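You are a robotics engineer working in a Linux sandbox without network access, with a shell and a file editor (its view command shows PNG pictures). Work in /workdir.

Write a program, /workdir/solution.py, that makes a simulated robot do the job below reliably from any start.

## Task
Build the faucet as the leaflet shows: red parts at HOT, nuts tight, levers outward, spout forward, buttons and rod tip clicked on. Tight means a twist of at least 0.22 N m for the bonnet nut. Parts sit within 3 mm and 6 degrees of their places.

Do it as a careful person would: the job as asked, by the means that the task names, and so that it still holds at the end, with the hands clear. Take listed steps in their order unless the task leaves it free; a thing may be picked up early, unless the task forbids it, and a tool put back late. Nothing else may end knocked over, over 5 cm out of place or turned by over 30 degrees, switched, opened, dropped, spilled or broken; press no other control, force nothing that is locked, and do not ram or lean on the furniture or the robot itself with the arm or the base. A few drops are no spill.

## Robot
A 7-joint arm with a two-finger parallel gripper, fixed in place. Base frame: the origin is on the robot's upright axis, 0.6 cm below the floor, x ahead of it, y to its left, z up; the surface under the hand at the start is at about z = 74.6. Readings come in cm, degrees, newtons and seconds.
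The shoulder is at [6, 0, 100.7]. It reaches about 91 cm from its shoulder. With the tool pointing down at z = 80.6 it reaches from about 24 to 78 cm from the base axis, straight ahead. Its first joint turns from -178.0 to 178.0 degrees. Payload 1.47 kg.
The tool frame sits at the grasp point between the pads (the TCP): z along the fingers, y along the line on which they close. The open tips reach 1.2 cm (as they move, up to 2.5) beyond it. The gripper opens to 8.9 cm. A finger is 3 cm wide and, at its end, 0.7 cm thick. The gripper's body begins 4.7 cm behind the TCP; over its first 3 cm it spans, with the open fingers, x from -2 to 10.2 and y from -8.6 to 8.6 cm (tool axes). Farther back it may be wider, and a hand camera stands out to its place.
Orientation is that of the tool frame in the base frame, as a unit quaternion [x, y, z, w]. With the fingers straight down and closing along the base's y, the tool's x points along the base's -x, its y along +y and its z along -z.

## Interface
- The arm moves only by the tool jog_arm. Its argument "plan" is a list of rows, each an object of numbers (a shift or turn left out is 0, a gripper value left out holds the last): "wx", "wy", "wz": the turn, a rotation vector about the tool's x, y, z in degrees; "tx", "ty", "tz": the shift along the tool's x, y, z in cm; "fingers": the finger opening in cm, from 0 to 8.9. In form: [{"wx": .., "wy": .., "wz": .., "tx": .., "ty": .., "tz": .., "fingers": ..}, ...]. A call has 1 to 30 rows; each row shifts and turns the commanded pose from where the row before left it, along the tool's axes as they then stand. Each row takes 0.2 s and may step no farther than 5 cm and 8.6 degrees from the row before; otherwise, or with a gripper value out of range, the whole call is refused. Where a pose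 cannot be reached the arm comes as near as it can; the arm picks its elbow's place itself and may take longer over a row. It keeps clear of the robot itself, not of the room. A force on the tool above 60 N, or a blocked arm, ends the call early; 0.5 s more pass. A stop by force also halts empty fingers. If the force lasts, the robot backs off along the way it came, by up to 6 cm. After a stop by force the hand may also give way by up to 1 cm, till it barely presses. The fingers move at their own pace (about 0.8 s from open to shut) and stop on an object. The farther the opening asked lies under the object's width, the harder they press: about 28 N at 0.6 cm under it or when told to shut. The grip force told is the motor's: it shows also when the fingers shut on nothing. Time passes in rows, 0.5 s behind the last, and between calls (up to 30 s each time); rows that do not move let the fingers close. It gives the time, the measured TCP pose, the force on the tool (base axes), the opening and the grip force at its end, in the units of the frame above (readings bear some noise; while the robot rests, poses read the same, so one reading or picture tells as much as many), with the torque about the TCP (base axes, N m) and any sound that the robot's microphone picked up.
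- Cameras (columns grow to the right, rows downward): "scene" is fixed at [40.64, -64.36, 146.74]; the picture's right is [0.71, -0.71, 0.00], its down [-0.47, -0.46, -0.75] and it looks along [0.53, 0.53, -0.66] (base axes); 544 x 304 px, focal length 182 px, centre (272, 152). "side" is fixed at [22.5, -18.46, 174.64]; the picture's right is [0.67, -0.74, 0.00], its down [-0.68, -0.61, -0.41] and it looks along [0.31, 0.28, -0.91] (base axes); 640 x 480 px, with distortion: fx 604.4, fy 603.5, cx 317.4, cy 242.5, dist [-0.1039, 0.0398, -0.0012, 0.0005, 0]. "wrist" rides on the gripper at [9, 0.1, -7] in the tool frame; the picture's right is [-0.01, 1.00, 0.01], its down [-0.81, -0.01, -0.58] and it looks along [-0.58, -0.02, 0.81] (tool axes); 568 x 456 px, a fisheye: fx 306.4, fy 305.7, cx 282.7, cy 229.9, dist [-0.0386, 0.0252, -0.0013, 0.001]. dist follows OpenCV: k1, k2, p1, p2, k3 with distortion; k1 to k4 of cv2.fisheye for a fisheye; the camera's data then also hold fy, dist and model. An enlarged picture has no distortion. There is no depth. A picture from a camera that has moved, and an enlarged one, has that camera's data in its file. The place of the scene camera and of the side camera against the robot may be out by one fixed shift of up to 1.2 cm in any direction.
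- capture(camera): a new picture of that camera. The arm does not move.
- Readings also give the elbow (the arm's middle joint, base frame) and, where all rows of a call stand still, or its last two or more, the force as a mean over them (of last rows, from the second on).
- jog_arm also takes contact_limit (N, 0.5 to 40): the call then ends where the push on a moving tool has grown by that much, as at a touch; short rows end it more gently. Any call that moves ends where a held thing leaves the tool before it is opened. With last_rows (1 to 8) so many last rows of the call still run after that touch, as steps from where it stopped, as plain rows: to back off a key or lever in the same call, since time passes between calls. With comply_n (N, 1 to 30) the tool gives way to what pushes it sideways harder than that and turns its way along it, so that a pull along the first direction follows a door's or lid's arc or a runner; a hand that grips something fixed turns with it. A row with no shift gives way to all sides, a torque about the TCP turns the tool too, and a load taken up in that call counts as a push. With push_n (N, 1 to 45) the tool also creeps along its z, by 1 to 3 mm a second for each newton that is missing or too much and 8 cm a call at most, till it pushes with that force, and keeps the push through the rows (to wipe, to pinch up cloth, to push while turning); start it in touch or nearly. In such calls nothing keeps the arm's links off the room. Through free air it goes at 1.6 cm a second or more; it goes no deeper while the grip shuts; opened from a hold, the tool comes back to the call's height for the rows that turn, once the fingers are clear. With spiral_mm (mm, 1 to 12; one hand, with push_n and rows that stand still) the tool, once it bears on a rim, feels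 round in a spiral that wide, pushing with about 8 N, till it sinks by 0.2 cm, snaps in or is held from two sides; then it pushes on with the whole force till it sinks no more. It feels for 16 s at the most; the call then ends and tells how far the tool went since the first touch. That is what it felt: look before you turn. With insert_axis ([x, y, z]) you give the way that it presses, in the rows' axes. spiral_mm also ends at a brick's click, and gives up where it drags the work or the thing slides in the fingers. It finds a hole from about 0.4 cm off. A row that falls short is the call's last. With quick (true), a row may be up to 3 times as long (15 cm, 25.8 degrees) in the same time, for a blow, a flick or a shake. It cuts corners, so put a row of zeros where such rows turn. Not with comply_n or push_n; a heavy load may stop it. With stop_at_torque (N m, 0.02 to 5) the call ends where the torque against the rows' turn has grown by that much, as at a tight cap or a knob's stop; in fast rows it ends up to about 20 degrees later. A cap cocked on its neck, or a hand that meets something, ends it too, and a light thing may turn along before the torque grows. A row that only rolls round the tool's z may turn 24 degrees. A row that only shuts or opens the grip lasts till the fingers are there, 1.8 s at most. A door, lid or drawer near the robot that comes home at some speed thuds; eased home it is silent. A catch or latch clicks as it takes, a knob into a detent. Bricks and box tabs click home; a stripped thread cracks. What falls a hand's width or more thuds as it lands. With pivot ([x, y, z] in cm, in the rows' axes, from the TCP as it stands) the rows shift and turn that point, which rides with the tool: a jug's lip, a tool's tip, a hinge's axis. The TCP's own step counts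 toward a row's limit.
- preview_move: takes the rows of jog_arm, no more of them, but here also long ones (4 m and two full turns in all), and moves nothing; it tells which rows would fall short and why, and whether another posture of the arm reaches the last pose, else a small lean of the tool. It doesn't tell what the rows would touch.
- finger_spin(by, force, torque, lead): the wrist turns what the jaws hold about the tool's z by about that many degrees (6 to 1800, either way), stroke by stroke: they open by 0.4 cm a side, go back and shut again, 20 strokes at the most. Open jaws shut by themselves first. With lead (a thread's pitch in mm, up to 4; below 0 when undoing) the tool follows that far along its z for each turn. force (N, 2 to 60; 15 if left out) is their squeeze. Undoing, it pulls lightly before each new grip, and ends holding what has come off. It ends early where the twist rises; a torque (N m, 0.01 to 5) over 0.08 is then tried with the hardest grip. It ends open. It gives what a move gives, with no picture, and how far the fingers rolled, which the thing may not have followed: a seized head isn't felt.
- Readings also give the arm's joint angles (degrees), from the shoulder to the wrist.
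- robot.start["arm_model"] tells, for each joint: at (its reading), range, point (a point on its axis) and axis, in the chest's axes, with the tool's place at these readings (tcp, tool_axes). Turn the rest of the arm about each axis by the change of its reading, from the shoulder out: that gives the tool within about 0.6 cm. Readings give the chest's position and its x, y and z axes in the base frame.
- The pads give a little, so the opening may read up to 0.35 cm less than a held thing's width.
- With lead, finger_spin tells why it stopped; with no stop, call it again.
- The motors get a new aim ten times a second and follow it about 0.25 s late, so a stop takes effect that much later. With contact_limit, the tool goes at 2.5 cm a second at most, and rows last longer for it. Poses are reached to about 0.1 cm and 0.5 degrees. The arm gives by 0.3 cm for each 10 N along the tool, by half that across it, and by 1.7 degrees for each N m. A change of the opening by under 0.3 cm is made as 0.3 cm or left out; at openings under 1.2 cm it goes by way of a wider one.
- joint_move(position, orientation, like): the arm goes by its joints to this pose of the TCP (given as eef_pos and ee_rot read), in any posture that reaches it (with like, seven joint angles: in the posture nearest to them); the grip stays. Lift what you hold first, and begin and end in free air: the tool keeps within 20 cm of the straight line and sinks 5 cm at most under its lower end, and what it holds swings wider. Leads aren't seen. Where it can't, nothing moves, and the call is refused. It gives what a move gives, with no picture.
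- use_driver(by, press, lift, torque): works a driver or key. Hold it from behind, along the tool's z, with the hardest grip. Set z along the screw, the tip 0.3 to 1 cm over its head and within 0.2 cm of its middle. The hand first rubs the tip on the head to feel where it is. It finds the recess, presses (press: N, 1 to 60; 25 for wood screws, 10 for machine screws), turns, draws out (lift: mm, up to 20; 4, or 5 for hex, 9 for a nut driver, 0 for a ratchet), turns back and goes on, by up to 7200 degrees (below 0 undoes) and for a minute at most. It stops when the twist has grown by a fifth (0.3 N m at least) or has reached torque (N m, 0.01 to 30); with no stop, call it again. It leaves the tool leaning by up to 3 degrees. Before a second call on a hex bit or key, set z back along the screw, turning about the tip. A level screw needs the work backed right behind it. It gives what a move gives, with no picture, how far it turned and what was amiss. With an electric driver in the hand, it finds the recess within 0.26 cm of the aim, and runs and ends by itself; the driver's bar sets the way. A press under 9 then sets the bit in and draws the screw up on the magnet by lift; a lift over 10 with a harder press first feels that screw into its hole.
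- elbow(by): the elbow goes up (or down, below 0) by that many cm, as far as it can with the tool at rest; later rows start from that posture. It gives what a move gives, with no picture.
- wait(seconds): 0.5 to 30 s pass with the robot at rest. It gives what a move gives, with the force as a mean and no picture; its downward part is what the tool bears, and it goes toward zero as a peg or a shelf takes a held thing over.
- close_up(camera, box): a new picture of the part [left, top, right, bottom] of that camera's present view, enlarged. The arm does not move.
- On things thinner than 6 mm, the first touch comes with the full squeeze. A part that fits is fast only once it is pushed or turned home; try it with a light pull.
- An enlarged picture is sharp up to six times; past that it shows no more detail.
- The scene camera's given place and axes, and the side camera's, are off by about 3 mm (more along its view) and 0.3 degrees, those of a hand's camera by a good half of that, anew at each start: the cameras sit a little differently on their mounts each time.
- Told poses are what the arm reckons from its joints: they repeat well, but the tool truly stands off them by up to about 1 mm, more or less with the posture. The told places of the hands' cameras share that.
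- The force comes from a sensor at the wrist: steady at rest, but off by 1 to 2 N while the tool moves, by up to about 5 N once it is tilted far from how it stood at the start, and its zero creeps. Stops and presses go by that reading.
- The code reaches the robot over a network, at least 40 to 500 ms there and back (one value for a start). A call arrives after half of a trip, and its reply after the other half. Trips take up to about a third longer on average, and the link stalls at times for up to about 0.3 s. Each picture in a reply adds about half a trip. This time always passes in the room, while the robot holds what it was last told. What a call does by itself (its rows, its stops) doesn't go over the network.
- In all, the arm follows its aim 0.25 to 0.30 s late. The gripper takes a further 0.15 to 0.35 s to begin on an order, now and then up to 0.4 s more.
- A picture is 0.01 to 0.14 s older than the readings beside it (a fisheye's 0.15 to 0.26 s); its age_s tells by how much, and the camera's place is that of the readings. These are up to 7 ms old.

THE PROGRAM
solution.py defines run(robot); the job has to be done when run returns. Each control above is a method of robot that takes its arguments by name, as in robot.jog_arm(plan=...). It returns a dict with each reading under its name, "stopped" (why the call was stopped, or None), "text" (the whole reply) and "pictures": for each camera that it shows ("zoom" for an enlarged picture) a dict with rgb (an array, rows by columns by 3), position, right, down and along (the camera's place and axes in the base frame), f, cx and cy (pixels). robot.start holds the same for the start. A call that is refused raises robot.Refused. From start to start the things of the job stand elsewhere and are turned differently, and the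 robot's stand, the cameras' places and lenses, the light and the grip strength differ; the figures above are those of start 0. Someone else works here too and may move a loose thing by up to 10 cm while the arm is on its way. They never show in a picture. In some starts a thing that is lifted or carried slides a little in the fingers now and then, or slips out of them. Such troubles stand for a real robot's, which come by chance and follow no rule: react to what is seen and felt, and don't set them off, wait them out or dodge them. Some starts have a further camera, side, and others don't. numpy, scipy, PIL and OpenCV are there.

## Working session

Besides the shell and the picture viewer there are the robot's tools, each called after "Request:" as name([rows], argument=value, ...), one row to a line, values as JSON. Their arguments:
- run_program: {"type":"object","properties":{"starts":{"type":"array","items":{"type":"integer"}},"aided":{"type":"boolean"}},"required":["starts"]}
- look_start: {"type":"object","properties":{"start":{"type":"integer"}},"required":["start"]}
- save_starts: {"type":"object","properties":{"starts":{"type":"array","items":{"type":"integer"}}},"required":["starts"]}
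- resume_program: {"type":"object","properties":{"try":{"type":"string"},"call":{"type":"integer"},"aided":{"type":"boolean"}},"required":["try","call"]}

Start 0 reads:
time_s: 0.0
eef_pos: [39.05, 34.06, 108.71]
ee_rot: [-0.001, 1.0, 0.0, 0.0]
force: [0.0, 0.0, 0.0]
torque: [0.0, 0.0, 0.0]
grip_width: 8.88
grasp_force: 0.0
joint angles: [45.7, -0.7, 0.1, 98.0, 0.0, 82.7, -134.2]
elbow: [9.4, 3.49, 130.11]
chest position: [0.0, 0.0, 100.7]
chest axes: [[1.0, 0.0003, 0.0], [-0.0003, 1.0, 0.0], [0.0, 0.0, 1.0]]
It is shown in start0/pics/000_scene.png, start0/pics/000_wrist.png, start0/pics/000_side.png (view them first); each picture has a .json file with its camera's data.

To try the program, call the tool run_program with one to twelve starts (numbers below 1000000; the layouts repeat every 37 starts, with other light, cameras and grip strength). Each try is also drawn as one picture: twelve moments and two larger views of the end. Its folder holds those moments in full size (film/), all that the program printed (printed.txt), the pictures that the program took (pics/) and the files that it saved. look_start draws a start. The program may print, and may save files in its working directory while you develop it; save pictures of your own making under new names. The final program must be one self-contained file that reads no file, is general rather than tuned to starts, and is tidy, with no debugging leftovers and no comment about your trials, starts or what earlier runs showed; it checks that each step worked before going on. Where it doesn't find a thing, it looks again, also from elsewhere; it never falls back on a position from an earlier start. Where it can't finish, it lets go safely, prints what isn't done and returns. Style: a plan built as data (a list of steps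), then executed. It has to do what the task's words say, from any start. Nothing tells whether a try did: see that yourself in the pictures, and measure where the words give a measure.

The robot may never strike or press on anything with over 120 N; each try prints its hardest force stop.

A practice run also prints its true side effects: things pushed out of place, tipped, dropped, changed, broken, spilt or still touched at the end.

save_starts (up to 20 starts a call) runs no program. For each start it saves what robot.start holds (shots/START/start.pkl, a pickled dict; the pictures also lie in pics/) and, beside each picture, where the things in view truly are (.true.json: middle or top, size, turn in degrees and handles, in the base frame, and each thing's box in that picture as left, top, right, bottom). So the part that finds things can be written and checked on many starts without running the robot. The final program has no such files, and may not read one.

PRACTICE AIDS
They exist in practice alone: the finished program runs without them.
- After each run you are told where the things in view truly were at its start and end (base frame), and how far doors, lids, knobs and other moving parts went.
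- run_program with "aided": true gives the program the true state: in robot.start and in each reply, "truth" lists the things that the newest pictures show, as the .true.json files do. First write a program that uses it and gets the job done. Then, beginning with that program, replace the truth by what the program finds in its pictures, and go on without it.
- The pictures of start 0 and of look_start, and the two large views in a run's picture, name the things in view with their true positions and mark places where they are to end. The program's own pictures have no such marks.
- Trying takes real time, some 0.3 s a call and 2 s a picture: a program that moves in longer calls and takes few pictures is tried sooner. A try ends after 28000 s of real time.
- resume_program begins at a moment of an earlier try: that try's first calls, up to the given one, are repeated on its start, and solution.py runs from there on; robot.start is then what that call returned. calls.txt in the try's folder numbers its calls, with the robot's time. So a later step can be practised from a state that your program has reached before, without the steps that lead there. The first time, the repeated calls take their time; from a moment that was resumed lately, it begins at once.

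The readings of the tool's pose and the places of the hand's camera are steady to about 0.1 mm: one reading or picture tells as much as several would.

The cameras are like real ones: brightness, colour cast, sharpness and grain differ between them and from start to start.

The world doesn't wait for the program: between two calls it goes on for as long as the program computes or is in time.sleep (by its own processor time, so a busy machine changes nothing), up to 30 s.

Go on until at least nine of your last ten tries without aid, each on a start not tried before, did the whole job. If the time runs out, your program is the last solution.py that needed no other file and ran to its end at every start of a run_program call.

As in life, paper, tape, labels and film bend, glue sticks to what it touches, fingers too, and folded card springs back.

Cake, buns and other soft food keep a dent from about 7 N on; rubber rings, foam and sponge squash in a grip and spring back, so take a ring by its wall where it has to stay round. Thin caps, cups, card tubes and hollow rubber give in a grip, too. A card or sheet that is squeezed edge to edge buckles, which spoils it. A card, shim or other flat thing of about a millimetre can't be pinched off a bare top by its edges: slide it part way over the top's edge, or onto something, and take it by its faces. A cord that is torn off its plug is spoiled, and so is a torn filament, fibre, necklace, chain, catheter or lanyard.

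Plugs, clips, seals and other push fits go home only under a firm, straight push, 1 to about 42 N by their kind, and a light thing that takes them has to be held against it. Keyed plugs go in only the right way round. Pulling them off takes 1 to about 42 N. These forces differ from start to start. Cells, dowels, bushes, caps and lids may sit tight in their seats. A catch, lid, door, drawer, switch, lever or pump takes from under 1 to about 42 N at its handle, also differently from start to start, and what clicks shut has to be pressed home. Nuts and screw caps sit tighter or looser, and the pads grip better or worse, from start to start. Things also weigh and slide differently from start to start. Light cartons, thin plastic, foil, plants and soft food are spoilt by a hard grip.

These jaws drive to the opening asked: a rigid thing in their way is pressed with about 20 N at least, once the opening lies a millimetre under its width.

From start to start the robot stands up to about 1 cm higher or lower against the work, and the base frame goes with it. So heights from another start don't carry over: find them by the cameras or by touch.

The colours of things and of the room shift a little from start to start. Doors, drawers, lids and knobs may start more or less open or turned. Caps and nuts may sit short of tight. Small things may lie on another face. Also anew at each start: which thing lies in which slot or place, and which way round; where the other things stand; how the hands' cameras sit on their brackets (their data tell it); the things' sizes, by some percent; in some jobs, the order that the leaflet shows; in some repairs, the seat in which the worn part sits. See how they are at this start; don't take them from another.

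```bash
cd /workdir; ls -laR . | head -50; cat start0/pics/*.json; nproc; free -g; python3 -c "import cv2, scipy, numpy; print(cv2.__version__, scipy.__version__, numpy.__version__)"
```

```text
.:
total 16
drwxr-xr-x  4 agent agent 4096 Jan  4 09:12 .
drwxr-xr-x 22 root  root  4096 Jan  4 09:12 ..
drwxr-xr-x  2 agent agent 4096 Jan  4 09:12 pics
drwxr-xr-x  3 agent agent 4096 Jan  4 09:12 start0

./pics:
total 8
drwxr-xr-x 2 agent agent 4096 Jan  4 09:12 .
drwxr-xr-x 4 agent agent 4096 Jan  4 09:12 ..

./start0:
total 12
drwxr-xr-x 3 agent agent 4096 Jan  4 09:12 .
drwxr-xr-x 4 agent agent 4096 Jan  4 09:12 ..
drwxr-xr-x 2 agent agent 4096 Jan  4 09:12 pics

./start0/pics:
total 988
drwxr-xr-x 2 agent agent   4096 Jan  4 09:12 .
drwxr-xr-x 3 agent agent   4096 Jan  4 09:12 ..
-rw-r--r-- 1 agent agent    195 Jan  1  1970 000_scene.json
-rw-r--r-- 1 agent agent 220919 Jan  1  1970 000_scene.png
-rw-r--r-- 1 agent agent    274 Jan  1  1970 000_side.json
-rw-r--r-- 1 agent agent 437196 Jan  1  1970 000_side.png
-rw-r--r-- 1 agent agent    274 Jan  1  1970 000_wrist.json
-rw-r--r-- 1 agent agent 328147 Jan  1  1970 000_wrist.png
{"position": [40.64, -64.36, 146.74], "right": [0.7062, -0.708, 0.0], "down": [-0.4651, -0.4639, -0.754], "along": [0.5338, 0.5325, -0.6569], "f": 182.2, "cx": 272.0, "cy": 152.0, "age_s": 0.061}{"position": [22.5, -18.46, 174.64], "right": [0.6673, -0.7448, 0.0], "down": [-0.678, -0.6074, -0.4139], "along": [0.3083, 0.2762, -0.9103], "f": 604.4, "cx": 317.4, "cy": 242.5, "fy": 603.5, "dist": [-0.1039, 0.0398, -0.0012, 0.0005, 0], "model": "radial", "age_s": 0.092}{"position": [30.08, 34.26, 115.72], "right": [0.0113, 0.9999, -0.0093], "down": [0.8137, -0.0038, 0.5813], "along": [0.5812, -0.0141, -0.8136], "f": 306.4, "cx": 282.7, "cy": 229.9, "fy":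 305.7, "dist": [-0.0386, 0.0252, -0.0013, 0.001], "model": "fisheye", "age_s": 0.202}2
               total        used        free      shared  buff/cache   available
Mem:               3           0           3           0           0           3
Swap:              0           0           0
4.12.0 1.16.1 2.3.5
```

View /workdir/start0/pics/000_scene.png

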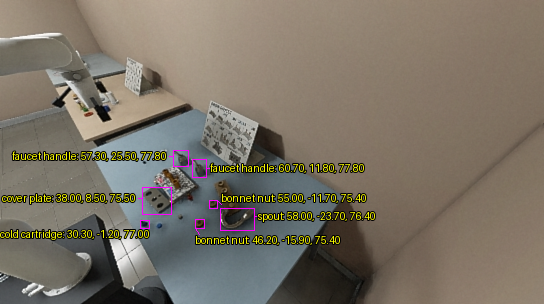

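View /workdir/start0/pics/000_wrist.png

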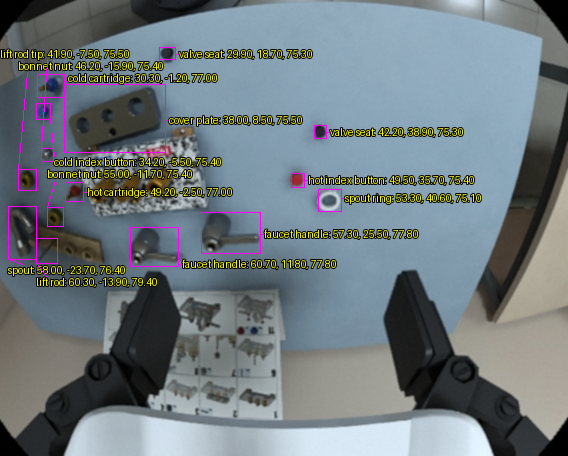

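View /workdir/start0/pics/000_side.png

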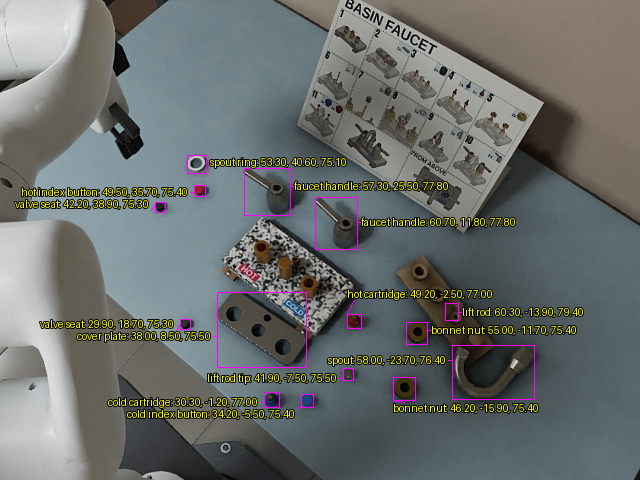

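Request:
save_starts(starts=[0,1,2,3,4,5,6,7,8,9,10,11])

```text
shots/0: start.pkl, pics/000_scene.true.json, pics/000_wrist.true.json, pics/000_side.true.json
start 1: the simulator could not run this start; take another
shots/2: start.pkl, pics/000_scene.true.json, pics/000_wrist.true.json, pics/000_side.true.json
shots/3: start.pkl, pics/000_scene.true.json, pics/000_wrist.true.json, pics/000_side.true.json
shots/4: start.pkl, pics/000_scene.true.json, pics/000_wrist.true.json, pics/000_side.true.json
shots/5: start.pkl, pics/000_scene.true.json, pics/000_wrist.true.json, pics/000_side.true.json
shots/6: start.pkl, pics/000_scene.true.json, pics/000_wrist.true.json, pics/000_side.true.json
shots/7: start.pkl, pics/000_scene.true.json, pics/000_wrist.true.json, pics/000_side.true.json
shots/8: start.pkl, pics/000_scene.true.json, pics/000_wrist.true.json, pics/000_side.true.json
shots/9: start.pkl, pics/000_scene.true.json, pics/000_wrist.true.json, pics/000_side.true.json
shots/10: start.pkl, pics/000_scene.true.json, pics/000_wrist.true.json, pics/000_side.true.json
shots/11: start.pkl, pics/000_scene.true.json, pics/000_wrist.true.json, pics/000_side.true.json
```

Request:
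look_start(start=1)

```text
start 1: the simulator could not run this start; take another
```

```bash
cd /workdir; ls -R shots/0; cat shots/0/pics/000_side.true.json; echo; python3 -c "
import pickle
d=pickle.load(open('shots/0/start.pkl','rb'))
for k,v in d.items():
    if k=='pictures':
        for c,p in v.items():
            print(c,{a:(b if a!='rgb' else b.shape) for a,b in p.items()})
    else: print(k,':',v)
"
```

```text
shots/0:
pics
start.pkl

shots/0/pics:
000_scene.json
000_scene.png
000_scene.true.json
000_side.json
000_side.png
000_side.true.json
000_wrist.json
000_wrist.png
000_wrist.true.json
{"time_s": 0.0, "things": [{"name": "cover plate", "centre": [38.0, 8.5, 75.5], "size": [15.6, 5.8, 1.8], "yaw": -82.0, "tilt": 0, "foot_top_z": [74.6, 76.4], "box": [217, 292, 306, 367]}, {"name": "valve seat", "centre": [29.9, 18.7, 75.3], "size": [1.5, 1.5, 1.4], "yaw": -37.0, "tilt": 0, "foot_top_z": [74.6, 76.0], "box": [180, 319, 190, 329]}, {"name": "hot cartridge", "centre": [49.2, -2.5, 77.0], "size": [2.3, 2.3, 4.8], "yaw": -77.0, "tilt": 0, "foot_top_z": [74.6, 79.4], "box": [347, 314, 361, 328]}, {"name": "faucet handle", "centre": [60.7, 11.8, 77.8], "size": [9.4, 4.3, 6.3], "yaw": 87.0, "tilt": 0, "foot_top_z": [74.6, 80.9], "box": [315, 197, 357, 249]}, {"name": "valve seat", "centre": [42.2, 38.9, 75.3], "size": [1.5, 1.5, 1.4], "yaw": -45.0, "tilt": 0, "foot_top_z": [74.6, 76.0], "box": [155, 202, 165, 212]}, {"name": "cold cartridge", "centre": [30.3, -1.2, 77.0], "size": [2.3, 2.3, 4.8], "yaw": 158.0, "tilt": 0, "foot_top_z": [74.6, 79.4], "box": [264, 392, 279, 407]}, {"name": "faucet handle", "centre": [57.3, 25.5, 77.8], "size": [9.4, 4.3, 6.3], "yaw": 98.0, "tilt": 0, "foot_top_z": [74.6, 80.9], "box": [244, 168, 290, 215]}, {"name": "spout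 ring", "centre": [53.3, 40.6, 75.1], "size": [3.4, 3.4, 0.9], "yaw": -180.0, "tilt": 0, "foot_top_z": [74.6, 75.5], "box": [187, 155, 206, 173]}, {"name": "spout", "centre": [58.0, -23.7, 76.4], "size": [3.2, 10.8, 12.4], "yaw": 55.0, "tilt": 96, "foot_top_z": [73.3, 79.4], "box": [452, 345, 534, 399]}, {"name": "lift rod", "centre": [60.3, -13.9, 79.4], "size": [0.6, 0.6, 7.2], "yaw": -73.0, "tilt": 0, "foot_top_z": [75.8, 83.0], "box": [445, 303, 458, 320]}, {"name": "bonnet nut", "centre": [55.0, -11.7, 75.4], "size": [3.4, 3.4, 1.6], "yaw": 31.0, "tilt": 0, "foot_top_z": [74.6, 76.2], "box": [406, 322, 427, 344]}, {"name": "hot index button", "centre": [49.5, 35.7, 75.4], "size": [1.9, 1.9, 1.6], "yaw": -88.0, "tilt": 0, "foot_top_z": [74.6, 76.2], "box": [194, 185, 205, 196]}, {"name": "bonnet nut", "centre": [46.2, -15.9, 75.4], "size": [3.4, 3.4, 1.6], "yaw": 176.0, "tilt": 0, "foot_top_z": [74.6, 76.2], "box": [393, 377, 415, 400]}, {"name": "cold index button", "centre": [34.2, -5.5, 75.4], "size": [1.9, 1.9, 1.6], "yaw": -28.0, "tilt": 0, "foot_top_z": [74.6, 76.2], "box": [301, 394, 313, 407]}, {"name": "lift rod tip", "centre": [41.9, -7.5, 75.5], "size": [1.6, 1.6, 1.8], "yaw": -19.0, "tilt": 0, "foot_top_z": [74.6, 76.4], "box": [343, 368, 353, 380]}]}
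stopped : None
text : time_s: 0.0
eef_pos: [39.05, 34.06, 108.71]
ee_rot: [-0.001, 1.0, 0.0, 0.0]
force: [0.0, 0.0, 0.0]
torque: [0.0, 0.0, 0.0]
grip_width: 8.88
grasp_force: 0.0
joint angles: [45.7, -0.7, 0.1, 98.0, 0.0, 82.7, -134.2]
elbow: [9.4, 3.49, 130.11]
chest position: [0.0, 0.0, 100.7]
chest axes: [[1.0, 0.0003, 0.0], [-0.0003, 1.0, 0.0], [0.0, 0.0, 1.0]]
time_s : 0.0
eef_pos : [39.05, 34.06, 108.71]
ee_rot : [-0.001, 1.0, 0.0, 0.0]
force : [0.0, 0.0, 0.0]
torque : [0.0, 0.0, 0.0]
grip_width : 8.88
grasp_force : 0.0
joint angles : [45.7, -0.7, 0.1, 98.0, 0.0, 82.7, -134.2]
elbow : [9.4, 3.49, 130.11]
chest position : [0.0, 0.0, 100.7]
chest axes : [[1.0, 0.0003, 0.0], [-0.0003, 1.0, 0.0], [0.0, 0.0, 1.0]]
scene {'position': array([ 40.64, -64.36, 146.74]), 'right': array([ 0.7062, -0.708 ,  0.    ]), 'down': array([-0.4651, -0.4639, -0.754 ]), 'along': array([ 0.5338,  0.5325, -0.6569]), 'f': 182.2, 'cx': 272.0, 'cy': 152.0, 'age_s': 0.061, 'rgb': (304, 544, 3)}
wrist {'position': array([ 30.08,  34.26, 115.72]), 'right': array([ 0.0113,  0.9999, -0.0093]), 'down': array([ 0.8137, -0.0038,  0.5813]), 'along': array([ 0.5812, -0.0141, -0.8136]), 'f': 306.4, 'cx': 282.7, 'cy': 229.9, 'fy': 305.7, 'dist': array([-0.0386,  0.0252, -0.0013,  0.001 ]), 'model': 'fisheye', 'age_s': 0.202, 'rgb': (456, 568, 3)}
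side {'position': array([ 22.5 , -18.46, 174.64]), 'right': array([ 0.6673, -0.7448,  0.    ]), 'down': array([-0.678 , -0.6074, -0.4139]), 'along': array([ 0.3083,  0.2762, -0.9103]), 'f': 604.4, 'cx': 317.4, 'cy': 242.5, 'fy': 603.5, 'dist': array([-0.1039,  0.0398, -0.0012,  0.0005,  0.    ]), 'model': 'radial', 'age_s': 0.092, 'rgb': (480, 640, 3)}
arm_model : {'at': [45.71, -0.69, 0.13, 97.99, 0.0, 82.69, -134.2], 'range': [[-175.0, 175.0], [-116.0, 118.0], [-175.0, 175.0], [-3.0, 181.0], [-175.0, 175.0], [-95.0, 178.0], [-175.0, 175.0]], 'point': [[6.0, 0.0, 0.0], [6.0, 0.0, 0.0], [5.75, -0.25, 29.3], [9.41, 3.51, 29.36], [33.76, 28.59, 32.7], [33.76, 28.59, 32.7], [39.06, 34.04, 23.0]], 'axis': [[0.0, 0.0, 1.0], [-0.7158, 0.6983, 0.0], [-0.0084, -0.0086, 0.9999], [-0.7174, 0.6967, 0.0], [0.691, 0.7116, -0.1271], [-0.7174, 0.6967, 0.0], [0.0, 0.0001, -1.0]], 'slides': [False, False, False, False, False, False, False], 'tcp': [39.06, 34.05, 8.02], 'tool_axes': [[-1.0, -0.0006, 0.0], [-0.0006, 1.0, 0.0001], [0.0, 0.0001, -1.0]]}
```

Request:
look_start(start=2)

```text
time_s: 0.0
eef_pos: [39.6, 35.84, 109.38]
ee_rot: [0.0, 1.0, 0.001, 0.001]
force: [0.0, 0.0, 0.0]
torque: [0.0, 0.0, 0.0]
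grip_width: 8.87
grasp_force: 0.0
joint angles: [45.5, 2.7, 1.4, 92.9, 0.0, 84.3, -133.2]
elbow: [10.6, 4.8, 129.71]
chest position: [0.0, -0.0, 100.69]
chest axes: [[1.0, 0.0, 0.0], [0.0, 1.0, 0.0], [0.0, 0.0, 1.0]]
pictures: runs/003_start2/pics/000_scene.png, runs/003_start2/pics/000_wrist.png, runs/003_start2/pics/000_side.png
```

```bash
cd /workdir; python3 -c "
from PIL import Image
import glob
fs=[f'shots/{i}/pics/000_side.png' for i in [0,2,3,4,5,6]]
W=Image.new('RGB',(640*3,480*2))
for k,f in enumerate(fs): W.paste(Image.open(f),(640*(k%3),480*(k//3)))
W.save('/tmp/a.png')
fs=[f'shots/{i}/pics/000_wrist.png' for i in [0,2,3,4,5,6]]
W=Image.new('RGB',(568*3,456*2))
for k,f in enumerate(fs): W.paste(Image.open(f),(568*(k%3),456*(k//3)))
W.save('/tmp/b.png')
"
```

```text
(no output)
```

View /tmp/a.png

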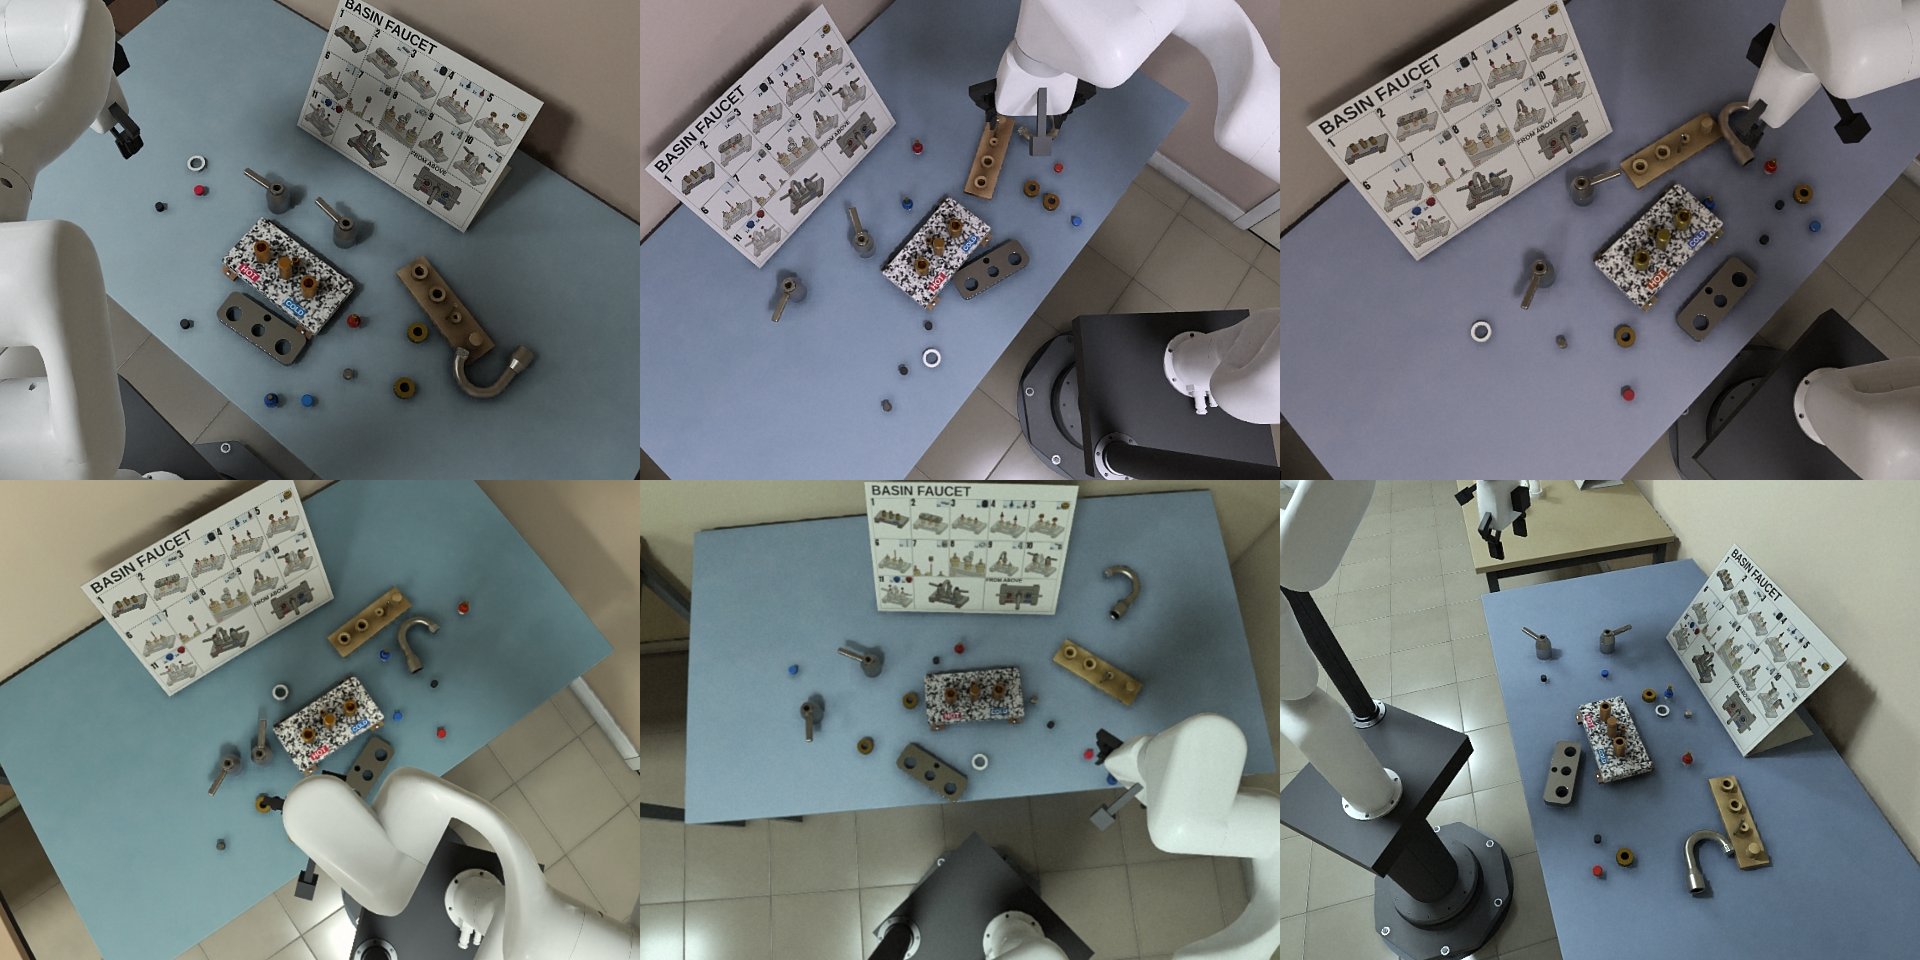

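View /tmp/b.png

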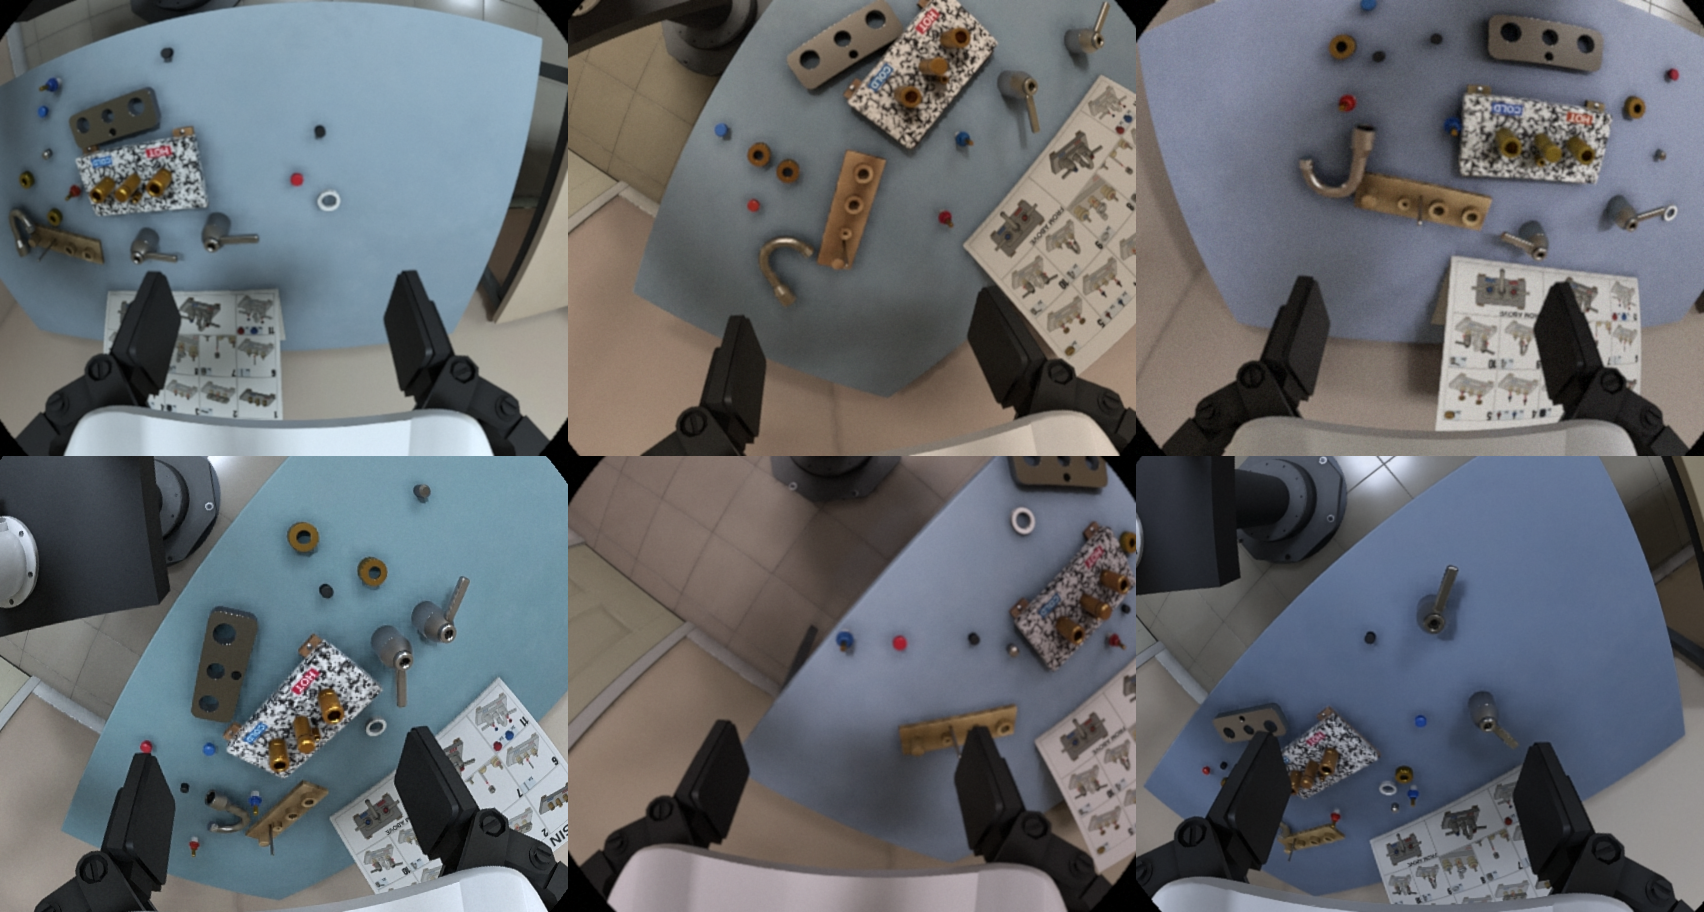

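```bash
cd /workdir; cat > solution.py <<'EOF'
import numpy as np
from PIL import Image
def run(robot):
    print([m for m in dir(robot) if not m.startswith('_')])
    print(robot.start.keys())
    print(robot.start.get('truth'))
    boxes=[[260,0,560,240],[325,10,425,85],[390,40,490,115],[440,70,540,145],[300,50,400,125],[370,85,470,160],[420,120,520,195],[290,95,390,170],[390,150,490,225],[200,210,360,330],[390,250,550,410],[230,150,370,255]]
    for i,b in enumerate(boxes):
        r=robot.close_up(camera='side',box=b)
        if i==0: print(r['text'], {k:(v if k!='rgb' else v.shape) for k,v in r['pictures']['zoom'].items()})
EOF
python3 - <<'EOF'
import json,glob
for s in [2,3,4,5]:
    th={}
    for f in glob.glob(f'/workdir/shots/{s}/pics/*.true.json'):
        for t in json.load(open(f))['things']:
            th[(t['name'],tuple(t['centre']))]=t
    print(s)
    for k,t in sorted(th.items()):
        print('  ',{a:b for a,b in t.items() if a!='box'})
EOF
```

```text
2
   {'name': 'bonnet nut', 'centre': [40.3, 25.0, 73.8], 'size': [3.4, 3.4, 1.6], 'yaw': -178.0, 'tilt': 0, 'foot_top_z': [73.0, 74.6]}
   {'name': 'bonnet nut', 'centre': [43.4, 28.8, 73.8], 'size': [3.4, 3.4, 1.6], 'yaw': -29.0, 'tilt': 0, 'foot_top_z': [73.0, 74.6]}
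   {'name': 'cold cartridge', 'centre': [40.2, 55.0, 75.4], 'size': [2.3, 2.3, 4.8], 'yaw': -10.0, 'tilt': 0, 'foot_top_z': [73.0, 77.8]}
   {'name': 'cold index button', 'centre': [35.8, 20.0, 73.8], 'size': [1.9, 1.9, 1.6], 'yaw': -103.0, 'tilt': 0, 'foot_top_z': [73.0, 74.6]}
   {'name': 'cover plate', 'centre': [26.0, 38.4, 73.9], 'size': [15.6, 5.8, 1.8], 'yaw': -61.0, 'tilt': 0, 'foot_top_z': [73.0, 74.8]}
   {'name': 'faucet handle', 'centre': [20.0, 78.3, 76.2], 'size': [9.4, 4.3, 6.3], 'yaw': 160.0, 'tilt': 0, 'foot_top_z': [73.0, 79.3]}
   {'name': 'faucet handle', 'centre': [33.8, 64.5, 76.2], 'size': [9.4, 4.3, 6.3], 'yaw': 17.0, 'tilt': 0, 'foot_top_z': [73.0, 79.3]}
   {'name': 'hot cartridge', 'centre': [53.2, 52.8, 75.4], 'size': [2.3, 2.3, 4.8], 'yaw': -156.0, 'tilt': 0, 'foot_top_z': [73.0, 77.8]}
   {'name': 'hot index button', 'centre': [48.1, 22.7, 73.8], 'size': [1.9, 1.9, 1.6], 'yaw': -19.0, 'tilt': 0, 'foot_top_z': [73.0, 74.6]}
   {'name': 'lift rod', 'centre': [56.0, 36.0, 77.8], 'size': [0.6, 0.6, 7.2], 'yaw': 108.0, 'tilt': 0, 'foot_top_z': [74.2, 81.4]}
   {'name': 'lift rod tip', 'centre': [0.0, 59.0, 73.9], 'size': [1.6, 1.6, 1.8], 'yaw': -1.0, 'tilt': 0, 'foot_top_z': [73.0, 74.8]}
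   {'name': 'parts block', 'centre': [51.6, 37.1, 74.9], 'size': [20.0, 6.0, 3.8], 'yaw': -19.0, 'tilt': 0, 'foot_top_z': [73.0, 76.8]}
   {'name': 'spout', 'centre': [60.0, 26.3, 74.3], 'size': [3.2, 10.8, 12.4], 'yaw': 20.0, 'tilt': 94, 'foot_top_z': [72.3, 76.4]}
   {'name': 'spout ring', 'centre': [8.9, 50.6, 73.5], 'size': [3.4, 3.4, 0.9], 'yaw': 74.0, 'tilt': 0, 'foot_top_z': [73.0, 73.9]}
   {'name': 'valve seat', 'centre': [6.6, 55.9, 73.7], 'size': [1.5, 1.5, 1.4], 'yaw': 130.0, 'tilt': 0, 'foot_top_z': [73.0, 74.4]}
   {'name': 'valve seat', 'centre': [15.0, 51.0, 73.7], 'size': [1.5, 1.5, 1.4], 'yaw': -1.0, 'tilt': 0, 'foot_top_z': [73.0, 74.4]}
3
   {'name': 'bonnet nut', 'centre': [33.3, -25.6, 74.5], 'size': [3.4, 3.4, 1.6], 'yaw': -8.0, 'tilt': 0, 'foot_top_z': [73.7, 75.3]}
   {'name': 'bonnet nut', 'centre': [38.0, 15.8, 74.5], 'size': [3.4, 3.4, 1.6], 'yaw': -107.0, 'tilt': 0, 'foot_top_z': [73.7, 75.3]}
   {'name': 'cold cartridge', 'centre': [44.0, -11.5, 76.1], 'size': [2.3, 2.3, 4.8], 'yaw': -100.0, 'tilt': 0, 'foot_top_z': [73.7, 78.4]}
   {'name': 'cold index button', 'centre': [27.8, -22.2, 74.5], 'size': [1.9, 1.9, 1.6], 'yaw': -167.0, 'tilt': 0, 'foot_top_z': [73.7, 75.3]}
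   {'name': 'cover plate', 'centre': [31.5, 0.1, 74.6], 'size': [15.6, 5.8, 1.8], 'yaw': -88.0, 'tilt': 0, 'foot_top_z': [73.7, 75.5]}
   {'name': 'faucet handle', 'centre': [54.5, 20.6, 76.8], 'size': [9.4, 4.3, 6.3], 'yaw': 115.0, 'tilt': 0, 'foot_top_z': [73.7, 80.0]}
   {'name': 'faucet handle', 'centre': [60.5, 0.5, 76.8], 'size': [9.4, 4.3, 6.3], 'yaw': -116.0, 'tilt': 0, 'foot_top_z': [73.7, 80.0]}
   {'name': 'hot cartridge', 'centre': [40.9, -25.1, 76.1], 'size': [2.3, 2.3, 4.8], 'yaw': 81.0, 'tilt': 0, 'foot_top_z': [73.7, 78.4]}
   {'name': 'hot index button', 'centre': [31.0, 22.1, 74.5], 'size': [1.9, 1.9, 1.6], 'yaw': -103.0, 'tilt': 0, 'foot_top_z': [73.7, 75.3]}
   {'name': 'lift rod', 'centre': [55.0, -15.5, 78.5], 'size': [0.6, 0.6, 7.2], 'yaw': -129.0, 'tilt': 0, 'foot_top_z': [74.9, 82.1]}
   {'name': 'lift rod tip', 'centre': [44.7, 24.0, 74.6], 'size': [1.6, 1.6, 1.8], 'yaw': 93.0, 'tilt': 0, 'foot_top_z': [73.7, 75.5]}
   {'name': 'parts block', 'centre': [56.3, -15.3, 75.6], 'size': [20.0, 6.0, 3.8], 'yaw': -101.0, 'tilt': 0, 'foot_top_z': [73.7, 77.4]}
   {'name': 'spout', 'centre': [49.4, -27.8, 75.3], 'size': [3.2, 10.8, 12.4], 'yaw': 78.0, 'tilt': 90, 'foot_top_z': [73.0, 77.7]}
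   {'name': 'spout ring', 'centre': [55.9, 32.4, 74.1], 'size': [3.4, 3.4, 0.9], 'yaw': 15.0, 'tilt': 0, 'foot_top_z': [73.7, 74.6]}
   {'name': 'valve seat', 'centre': [32.7, -13.9, 74.4], 'size': [1.5, 1.5, 1.4], 'yaw': -13.0, 'tilt': 0, 'foot_top_z': [73.7, 75.1]}
   {'name': 'valve seat', 'centre': [35.0, -21.0, 74.4], 'size': [1.5, 1.5, 1.4], 'yaw': 82.0, 'tilt': 0, 'foot_top_z': [73.7, 75.1]}
4
   {'name': 'bonnet nut', 'centre': [9.8, 38.7, 74.8], 'size': [3.4, 3.4, 1.6], 'yaw': 169.0, 'tilt': 0, 'foot_top_z': [74.0, 75.6]}
   {'name': 'bonnet nut', 'centre': [14.0, 46.9, 74.8], 'size': [3.4, 3.4, 1.6], 'yaw': -41.0, 'tilt': 0, 'foot_top_z': [74.0, 75.6]}
   {'name': 'cold cartridge', 'centre': [51.7, 30.0, 76.3], 'size': [2.3, 2.3, 4.8], 'yaw': -7.0, 'tilt': 0, 'foot_top_z': [74.0, 78.7]}
   {'name': 'cold index button', 'centre': [39.0, 24.2, 74.8], 'size': [1.9, 1.9, 1.6], 'yaw': -54.0, 'tilt': 0, 'foot_top_z': [74.0, 75.6]}
   {'name': 'cover plate', 'centre': [25.5, 28.1, 74.9], 'size': [15.6, 5.8, 1.8], 'yaw': -19.0, 'tilt': 0, 'foot_top_z': [74.0, 75.8]}
   {'name': 'faucet handle', 'centre': [17.6, 56.0, 77.1], 'size': [9.4, 4.3, 6.3], 'yaw': 166.0, 'tilt': 0, 'foot_top_z': [74.0, 80.3]}
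   {'name': 'faucet handle', 'centre': [26.1, 50.2, 77.1], 'size': [9.4, 4.3, 6.3], 'yaw': 10.0, 'tilt': 0, 'foot_top_z': [74.0, 80.3]}
   {'name': 'hot cartridge', 'centre': [67.1, 15.2, 76.3], 'size': [2.3, 2.3, 4.8], 'yaw': -88.0, 'tilt': 0, 'foot_top_z': [74.0, 78.7]}
   {'name': 'hot index button', 'centre': [37.8, 14.2, 74.8], 'size': [1.9, 1.9, 1.6], 'yaw': 19.0, 'tilt': 0, 'foot_top_z': [74.0, 75.6]}
   {'name': 'lift rod', 'centre': [61.1, 32.0, 78.8], 'size': [0.6, 0.6, 7.2], 'yaw': -146.0, 'tilt': 0, 'foot_top_z': [75.2, 82.4]}
   {'name': 'lift rod tip', 'centre': [3.7, 53.1, 74.9], 'size': [1.6, 1.6, 1.8], 'yaw': 90.0, 'tilt': 0, 'foot_top_z': [74.0, 75.8]}
   {'name': 'spout', 'centre': [57.1, 23.1, 75.3], 'size': [3.2, 10.8, 12.4], 'yaw': -145.0, 'tilt': 94, 'foot_top_z': [73.2, 77.3]}
   {'name': 'spout ring', 'centre': [38.1, 50.0, 74.4], 'size': [3.4, 3.4, 0.9], 'yaw': 63.0, 'tilt': 0, 'foot_top_z': [74.0, 74.9]}
   {'name': 'valve seat', 'centre': [16.4, 41.3, 74.7], 'size': [1.5, 1.5, 1.4], 'yaw': 151.0, 'tilt': 0, 'foot_top_z': [74.0, 75.4]}
   {'name': 'valve seat', 'centre': [48.3, 17.9, 74.7], 'size': [1.5, 1.5, 1.4], 'yaw': 129.0, 'tilt': 0, 'foot_top_z': [74.0, 75.4]}
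5
   {'name': 'bonnet nut', 'centre': [11.8, 51.1, 75.5], 'size': [3.4, 3.4, 1.6], 'yaw': 17.0, 'tilt': 0, 'foot_top_z': [74.7, 76.3]}
   {'name': 'bonnet nut', 'centre': [25.9, 51.8, 75.5], 'size': [3.4, 3.4, 1.6], 'yaw': -97.0, 'tilt': 0, 'foot_top_z': [74.7, 76.3]}
   {'name': 'cold cartridge', 'centre': [44.5, 8.8, 77.0], 'size': [2.3, 2.3, 4.8], 'yaw': -161.0, 'tilt': 0, 'foot_top_z': [74.7, 79.4]}
   {'name': 'cold index button', 'centre': [11.9, 75.6, 75.5], 'size': [1.9, 1.9, 1.6], 'yaw': -128.0, 'tilt': 0, 'foot_top_z': [74.7, 76.3]}
   {'name': 'cover plate', 'centre': [18.2, 36.7, 75.6], 'size': [15.6, 5.8, 1.8], 'yaw': -77.0, 'tilt': 0, 'foot_top_z': [74.7, 76.5]}
   {'name': 'faucet handle', 'centre': [6.9, 62.6, 77.8], 'size': [9.4, 4.3, 6.3], 'yaw': -127.0, 'tilt': 0, 'foot_top_z': [74.7, 81.0]}
   {'name': 'faucet handle', 'centre': [24.0, 65.9, 77.8], 'size': [9.4, 4.3, 6.3], 'yaw': 115.0, 'tilt': 0, 'foot_top_z': [74.7, 81.0]}
   {'name': 'hot cartridge', 'centre': [42.1, 52.7, 77.0], 'size': [2.3, 2.3, 4.8], 'yaw': 129.0, 'tilt': 0, 'foot_top_z': [74.7, 79.4]}
   {'name': 'hot index button', 'centre': [45.2, 16.0, 75.5], 'size': [1.9, 1.9, 1.6], 'yaw': -20.0, 'tilt': 0, 'foot_top_z': [74.7, 76.3]}
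   {'name': 'lift rod', 'centre': [59.2, 25.2, 79.5], 'size': [0.6, 0.6, 7.2], 'yaw': -4.0, 'tilt': 0, 'foot_top_z': [75.9, 83.1]}
   {'name': 'lift rod tip', 'centre': [45.7, 32.8, 75.6], 'size': [1.6, 1.6, 1.8], 'yaw': 61.0, 'tilt': 0, 'foot_top_z': [74.7, 76.5]}
   {'name': 'parts block', 'centre': [60.7, 27.4, 76.5], 'size': [20.0, 6.0, 3.8], 'yaw': -77.0, 'tilt': 0, 'foot_top_z': [74.7, 78.4]}
   {'name': 'spout', 'centre': [79.5, 37.9, 76.0], 'size': [3.2, 10.8, 12.4], 'yaw': 5.0, 'tilt': 94, 'foot_top_z': [73.9, 78.0]}
   {'name': 'spout ring', 'centre': [27.4, 31.3, 75.1], 'size': [3.4, 3.4, 0.9], 'yaw': -89.0, 'tilt': 0, 'foot_top_z': [74.7, 75.6]}
   {'name': 'valve seat', 'centre': [36.7, 54.7, 75.4], 'size': [1.5, 1.5, 1.4], 'yaw': -144.0, 'tilt': 0, 'foot_top_z': [74.7, 76.1]}
   {'name': 'valve seat', 'centre': [44.3, 26.3, 75.4], 'size': [1.5, 1.5, 1.4], 'yaw': 65.0, 'tilt': 0, 'foot_top_z': [74.7, 76.1]}
```

Request:
run_program(starts=[0], aided=true)

```text
start 0: the program ran to its end; ended at 4 s after 12 calls; force stops 0; side effects: none; picture: runs/004_start0/film.png
truly, at the start (base frame, cm): cover plate middle [38.0, 8.5, 75.5], turned -82.0 degrees; valve seat middle [29.9, 18.7, 75.3], turned -37.0 degrees; hot cartridge middle [49.2, -2.5, 77.0], turned -77.0 degrees; faucet handle middle [60.7, 11.8, 77.8], turned 87.0 degrees; valve seat middle [42.2, 38.9, 75.3], turned -45.0 degrees; cold cartridge middle [30.3, -1.2, 77.0], turned 158.0 degrees; faucet handle middle [57.3, 25.5, 77.8], turned 98.0 degrees; spout ring middle [53.3, 40.6, 75.1], turned -180.0 degrees; spout middle [58.0, -23.7, 76.4], turned 55.0 degrees; lift rod middle [60.3, -13.9, 79.4], turned -73.0 degrees; bonnet nut middle [55.0, -11.7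, 75.4], turned 31.0 degrees; hot index button middle [49.5, 35.7, 75.4], turned -88.0 degrees; bonnet nut middle [46.2, -15.9, 75.4], turned 176.0 degrees; cold index button middle [34.2, -5.5, 75.4], turned -28.0 degrees; lift rod tip middle [41.9, -7.5, 75.5], turned -19.0 degrees
truly, at the end (base frame, cm): cover plate middle [38.0, 8.5, 75.5], turned -82.0 degrees; valve seat middle [29.9, 18.7, 75.3], turned -37.0 degrees; hot cartridge middle [49.2, -2.5, 77.0], turned -77.0 degrees; faucet handle middle [60.7, 11.8, 77.8], turned 87.0 degrees; valve seat middle [42.2, 38.9, 75.3], turned -45.0 degrees; cold cartridge middle [30.3, -1.2, 77.0], turned 158.0 degrees; faucet handle middle [57.3, 25.5, 77.8], turned 98.0 degrees; spout ring middle [53.3, 40.6, 75.1], turned -180.0 degrees; spout middle [58.0, -23.7, 76.4], turned 55.0 degrees; lift rod middle [60.3, -13.9, 79.4], turned -73.0 degrees; bonnet nut middle [55.0, -11.7, 75.4], turned 31.0 degrees; hot index button middle [49.5, 35.7, 75.4], turned -88.0 degrees; bonnet nut middle [46.2, -15.9, 75.4], turned 176.0 degrees; cold index button middle [34.2, -5.5, 75.4], turned -28.0 degrees; lift rod tip middle [41.9, -7.5, 75.5], turned -19.0 degrees
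'stopped', 'text', 'time_s', 'eef_pos', 'ee_rot', 'force', 'torque', 'grip_width', 'grasp_force', 'joint angles', 'elbow', 'chest position', 'chest axes', 'truth', 'pictures', 'arm_model'])
[{'name': 'cover plate', 'centre': [38.0, 8.5, 75.5], 'size': [15.6, 5.8, 1.8], 'yaw': -82.0, 'tilt': 0, 'foot_top_z': [74.6, 76.4]}, {'name': 'valve seat', 'centre': [29.9, 18.7, 75.3], 'size': [1.5, 1.5, 1.4], 'yaw': -37.0, 'tilt': 0, 'foot_top_z': [74.6, 76.0]}, {'name': 'hot cartridge', 'centre': [49.2, -2.5, 77.0], 'size': [2.3, 2.3, 4.8], 'yaw': -77.0, 'tilt': 0, 'foot_top_z': [74.6, 79.4]}, {'name': 'faucet handle', 'centre': [60.7, 11.8, 77.8], 'size': [9.4, 4.3, 6.3], 'yaw': 87.0, 'tilt': 0, 'foot_top_z': [74.6, 80.9]}, {'name': 'valve seat', 'centre': [42.2, 38.9, 75.3], 'size': [1.5, 1.5, 1.4], 'yaw': -45.0, 'tilt': 0, 'foot_top_z': [74.6, 76.0]}, {'name': 'cold cartridge', 'centre': [30.3, -1.2, 77.0], 'size': [2.3, 2.3, 4.8], 'yaw': 158.0, 'tilt': 0, 'foot_top_z': [74.6, 79.4]}, {'name': 'faucet handle', 'centre': [57.3, 25.5, 77.8], 'size': [9.4, 4.3, 6.3], 'yaw': 98.0, 'tilt': 0, 'foot_top_z': [74.6, 80.9]}, {'name': 'spout ring', 'centre': [53.3, 40.6, 75.1], 'size': [3.4, 3.4, 0.9], 'yaw': -180.0, 'tilt': 0, 'foot_top_z': [74.6, 75.5]}, {'name': 'spout', 'centre': [58.0, -23.7, 76.4], 'size': [3.2, 10.8, 12.4], 'yaw': 55.0, 'tilt': 96, 'foot_top_z': [73.3, 79.4]}, {'name': 'lift rod', 'centre': [60.3, -13.9, 79.4], 'size': [0.6, 0.6, 7.2], 'yaw': -73.0, 'tilt': 0, 'foot_top_z': [75.8, 83.0]}, {'name': 'bonnet nut', 'centre': [55.0, -11.7, 75.4], 'size': [3.4, 3.4, 1.6], 'yaw': 31.0, 'tilt': 0, 'foot_top_z': [74.6, 76.2]}, {'name': 'hot index button', 'centre': [49.5, 35.7, 75.4], 'size': [1.9, 1.9, 1.6], 'yaw': -88.0, 'tilt': 0, 'foot_top_z': [74.6, 76.2]}, {'name': 'bonnet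 nut', 'centre': [46.2, -15.9, 75.4], 'size': [3.4, 3.4, 1.6], 'yaw': 176.0, 'tilt': 0, 'foot_top_z': [74.6, 76.2]}, {'name': 'cold index button', 'centre': [34.2, -5.5, 75.4], 'size': [1.9, 1.9, 1.6], 'yaw': -28.0, 'tilt': 0, 'foot_top_z': [74.6, 76.2]}, {'name': 'lift rod tip', 'centre': [41.9, -7.5, 75.5], 'size': [1.6, 1.6, 1.8], 'yaw': -19.0, 'tilt': 0, 'foot_top_z': [74.6, 76.4]}]
1.94 times; it has an f, cx and cy of its own {'position': array([ 22.5 , -18.46, 174.64]), 'right': array([ 0.6673, -0.7448,  0.    ]), 'down': array([-0.678 , -0.6074, -0.4139]), 'along': array([ 0.3083,  0.2762, -0.9103]), 'f': 1171.7, 'cx': 134.3, 'cy': 484.5, 'age_s': 0.089, 'rgb': (480, 640, 3)}
```

```bash
cd /workdir; ls runs/004_start0 runs/004_start0/pics; head -c 1500 runs/004_start0/printed.txt; cat runs/004_start0/calls.txt; cat > mont.py <<'EOF'
import sys
from PIL import Image
def mont(fs,out='/tmp/m.png',cols=3,scale=1.0):
    ims=[Image.open(f).convert('RGB') if isinstance(f,str) else Image.fromarray(f) for f in fs]
    if scale!=1: ims=[i.resize((int(i.width*scale),int(i.height*scale)),Image.LANCZOS) for i in ims]
    w=max(i.width for i in ims);h=max(i.height for i in ims)
    rows=(len(ims)+cols-1)//cols
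    W=Image.new('RGB',(w*min(cols,len(ims)),h*rows))
    for k,i in enumerate(ims): W.paste(i,(w*(k%cols),h*(k//cols)))
    W.save(out)
if __name__=='__main__':
    mont(sys.argv[3:],cols=int(sys.argv[1]),scale=float(sys.argv[2]))
EOF
python3 mont.py 3 1 $(ls runs/004_start0/pics/*zoom*.png | head -9)
```

```text
runs/004_start0:
calls.txt
film
film.png
pics
printed.txt
solution.py

runs/004_start0/pics:
000_scene.json
000_scene.png
000_side.json
000_side.png
000_wrist.json
000_wrist.png
001_zoom.json
001_zoom.png
002_zoom.json
002_zoom.png
003_zoom.json
003_zoom.png
004_zoom.json
004_zoom.png
005_zoom.json
005_zoom.png
006_zoom.json
006_zoom.png
007_zoom.json
007_zoom.png
008_zoom.json
008_zoom.png
009_zoom.json
009_zoom.png
010_zoom.json
010_zoom.png
011_zoom.json
011_zoom.png
012_zoom.json
012_zoom.png
['Refused', 'start']
dict_keys(['stopped', 'text', 'time_s', 'eef_pos', 'ee_rot', 'force', 'torque', 'grip_width', 'grasp_force', 'joint angles', 'elbow', 'chest position', 'chest axes', 'truth', 'pictures', 'arm_model'])
[{'name': 'cover plate', 'centre': [38.0, 8.5, 75.5], 'size': [15.6, 5.8, 1.8], 'yaw': -82.0, 'tilt': 0, 'foot_top_z': [74.6, 76.4]}, {'name': 'valve seat', 'centre': [29.9, 18.7, 75.3], 'size': [1.5, 1.5, 1.4], 'yaw': -37.0, 'tilt': 0, 'foot_top_z': [74.6, 76.0]}, {'name': 'hot cartridge', 'centre': [49.2, -2.5, 77.0], 'size': [2.3, 2.3, 4.8], 'yaw': -77.0, 'tilt': 0, 'foot_top_z': [74.6, 79.4]}, {'name': 'faucet handle', 'centre': [60.7, 11.8, 77.8], 'size': [9.4, 4.3, 6.3], 'yaw': 87.0, 'tilt': 0, 'foot_top_z': [74.6, 80.9]}, {'name': 'valve seat', 'centre': [42.2, 38.9, 75.3], 'size': [1.5, 1.5, 1.4], 'yaw': -45.0, 'tilt': 0, 'foot_top_z': [74.6, 76.0]}, {'name': 'cold cartridge', 'centre': [30.3, -1.2, 77.0], 'size': [2.3, 2.3, 4.8], 'yaw': 158.0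, 'tilt': 0, 'foot_top_z': [74.6, 79.4]}, {'name': 'faucet handle', 'centre': [57.3, 25.5, 77.8], 'size': [9.4, 4.3, 6.3], 'yaw': 98.0, 'tilt': 0, 'foot_top_z': [74.6, 80.9]}, {'name': 'spout ring', 'centre': [53.3, 40.6, 75.1], 'size': [3.4, 3.4, 0.9], 'yaw': -180.0, 'tilt': 0, 'foot_top_z': [74.6, 75.5]}, {'name': 'spout', 'centre': [58.0, -23.7, 76.4], 'size': [3.2, 10.8, 12.4], 'yaw': 55.0, 'tilt': 96, 'foot_top_z': [73.3, 79.4]}, {'name': 'lift rod', 'centre': [60.3, -13.9, 79.4], 'size': [0.6, 0.6, 7.2], '1 0.1 s close_up
2 0.4 s close_up
3 0.7 s close_up
4 1.1 s close_up
5 1.4 s close_up
6 1.7 s close_up
7 2.0 s close_up
8 2.3 s close_up
9 2.6 s close_up
10 2.9 s close_up
11 3.2 s close_up
12 3.6 s close_up
```

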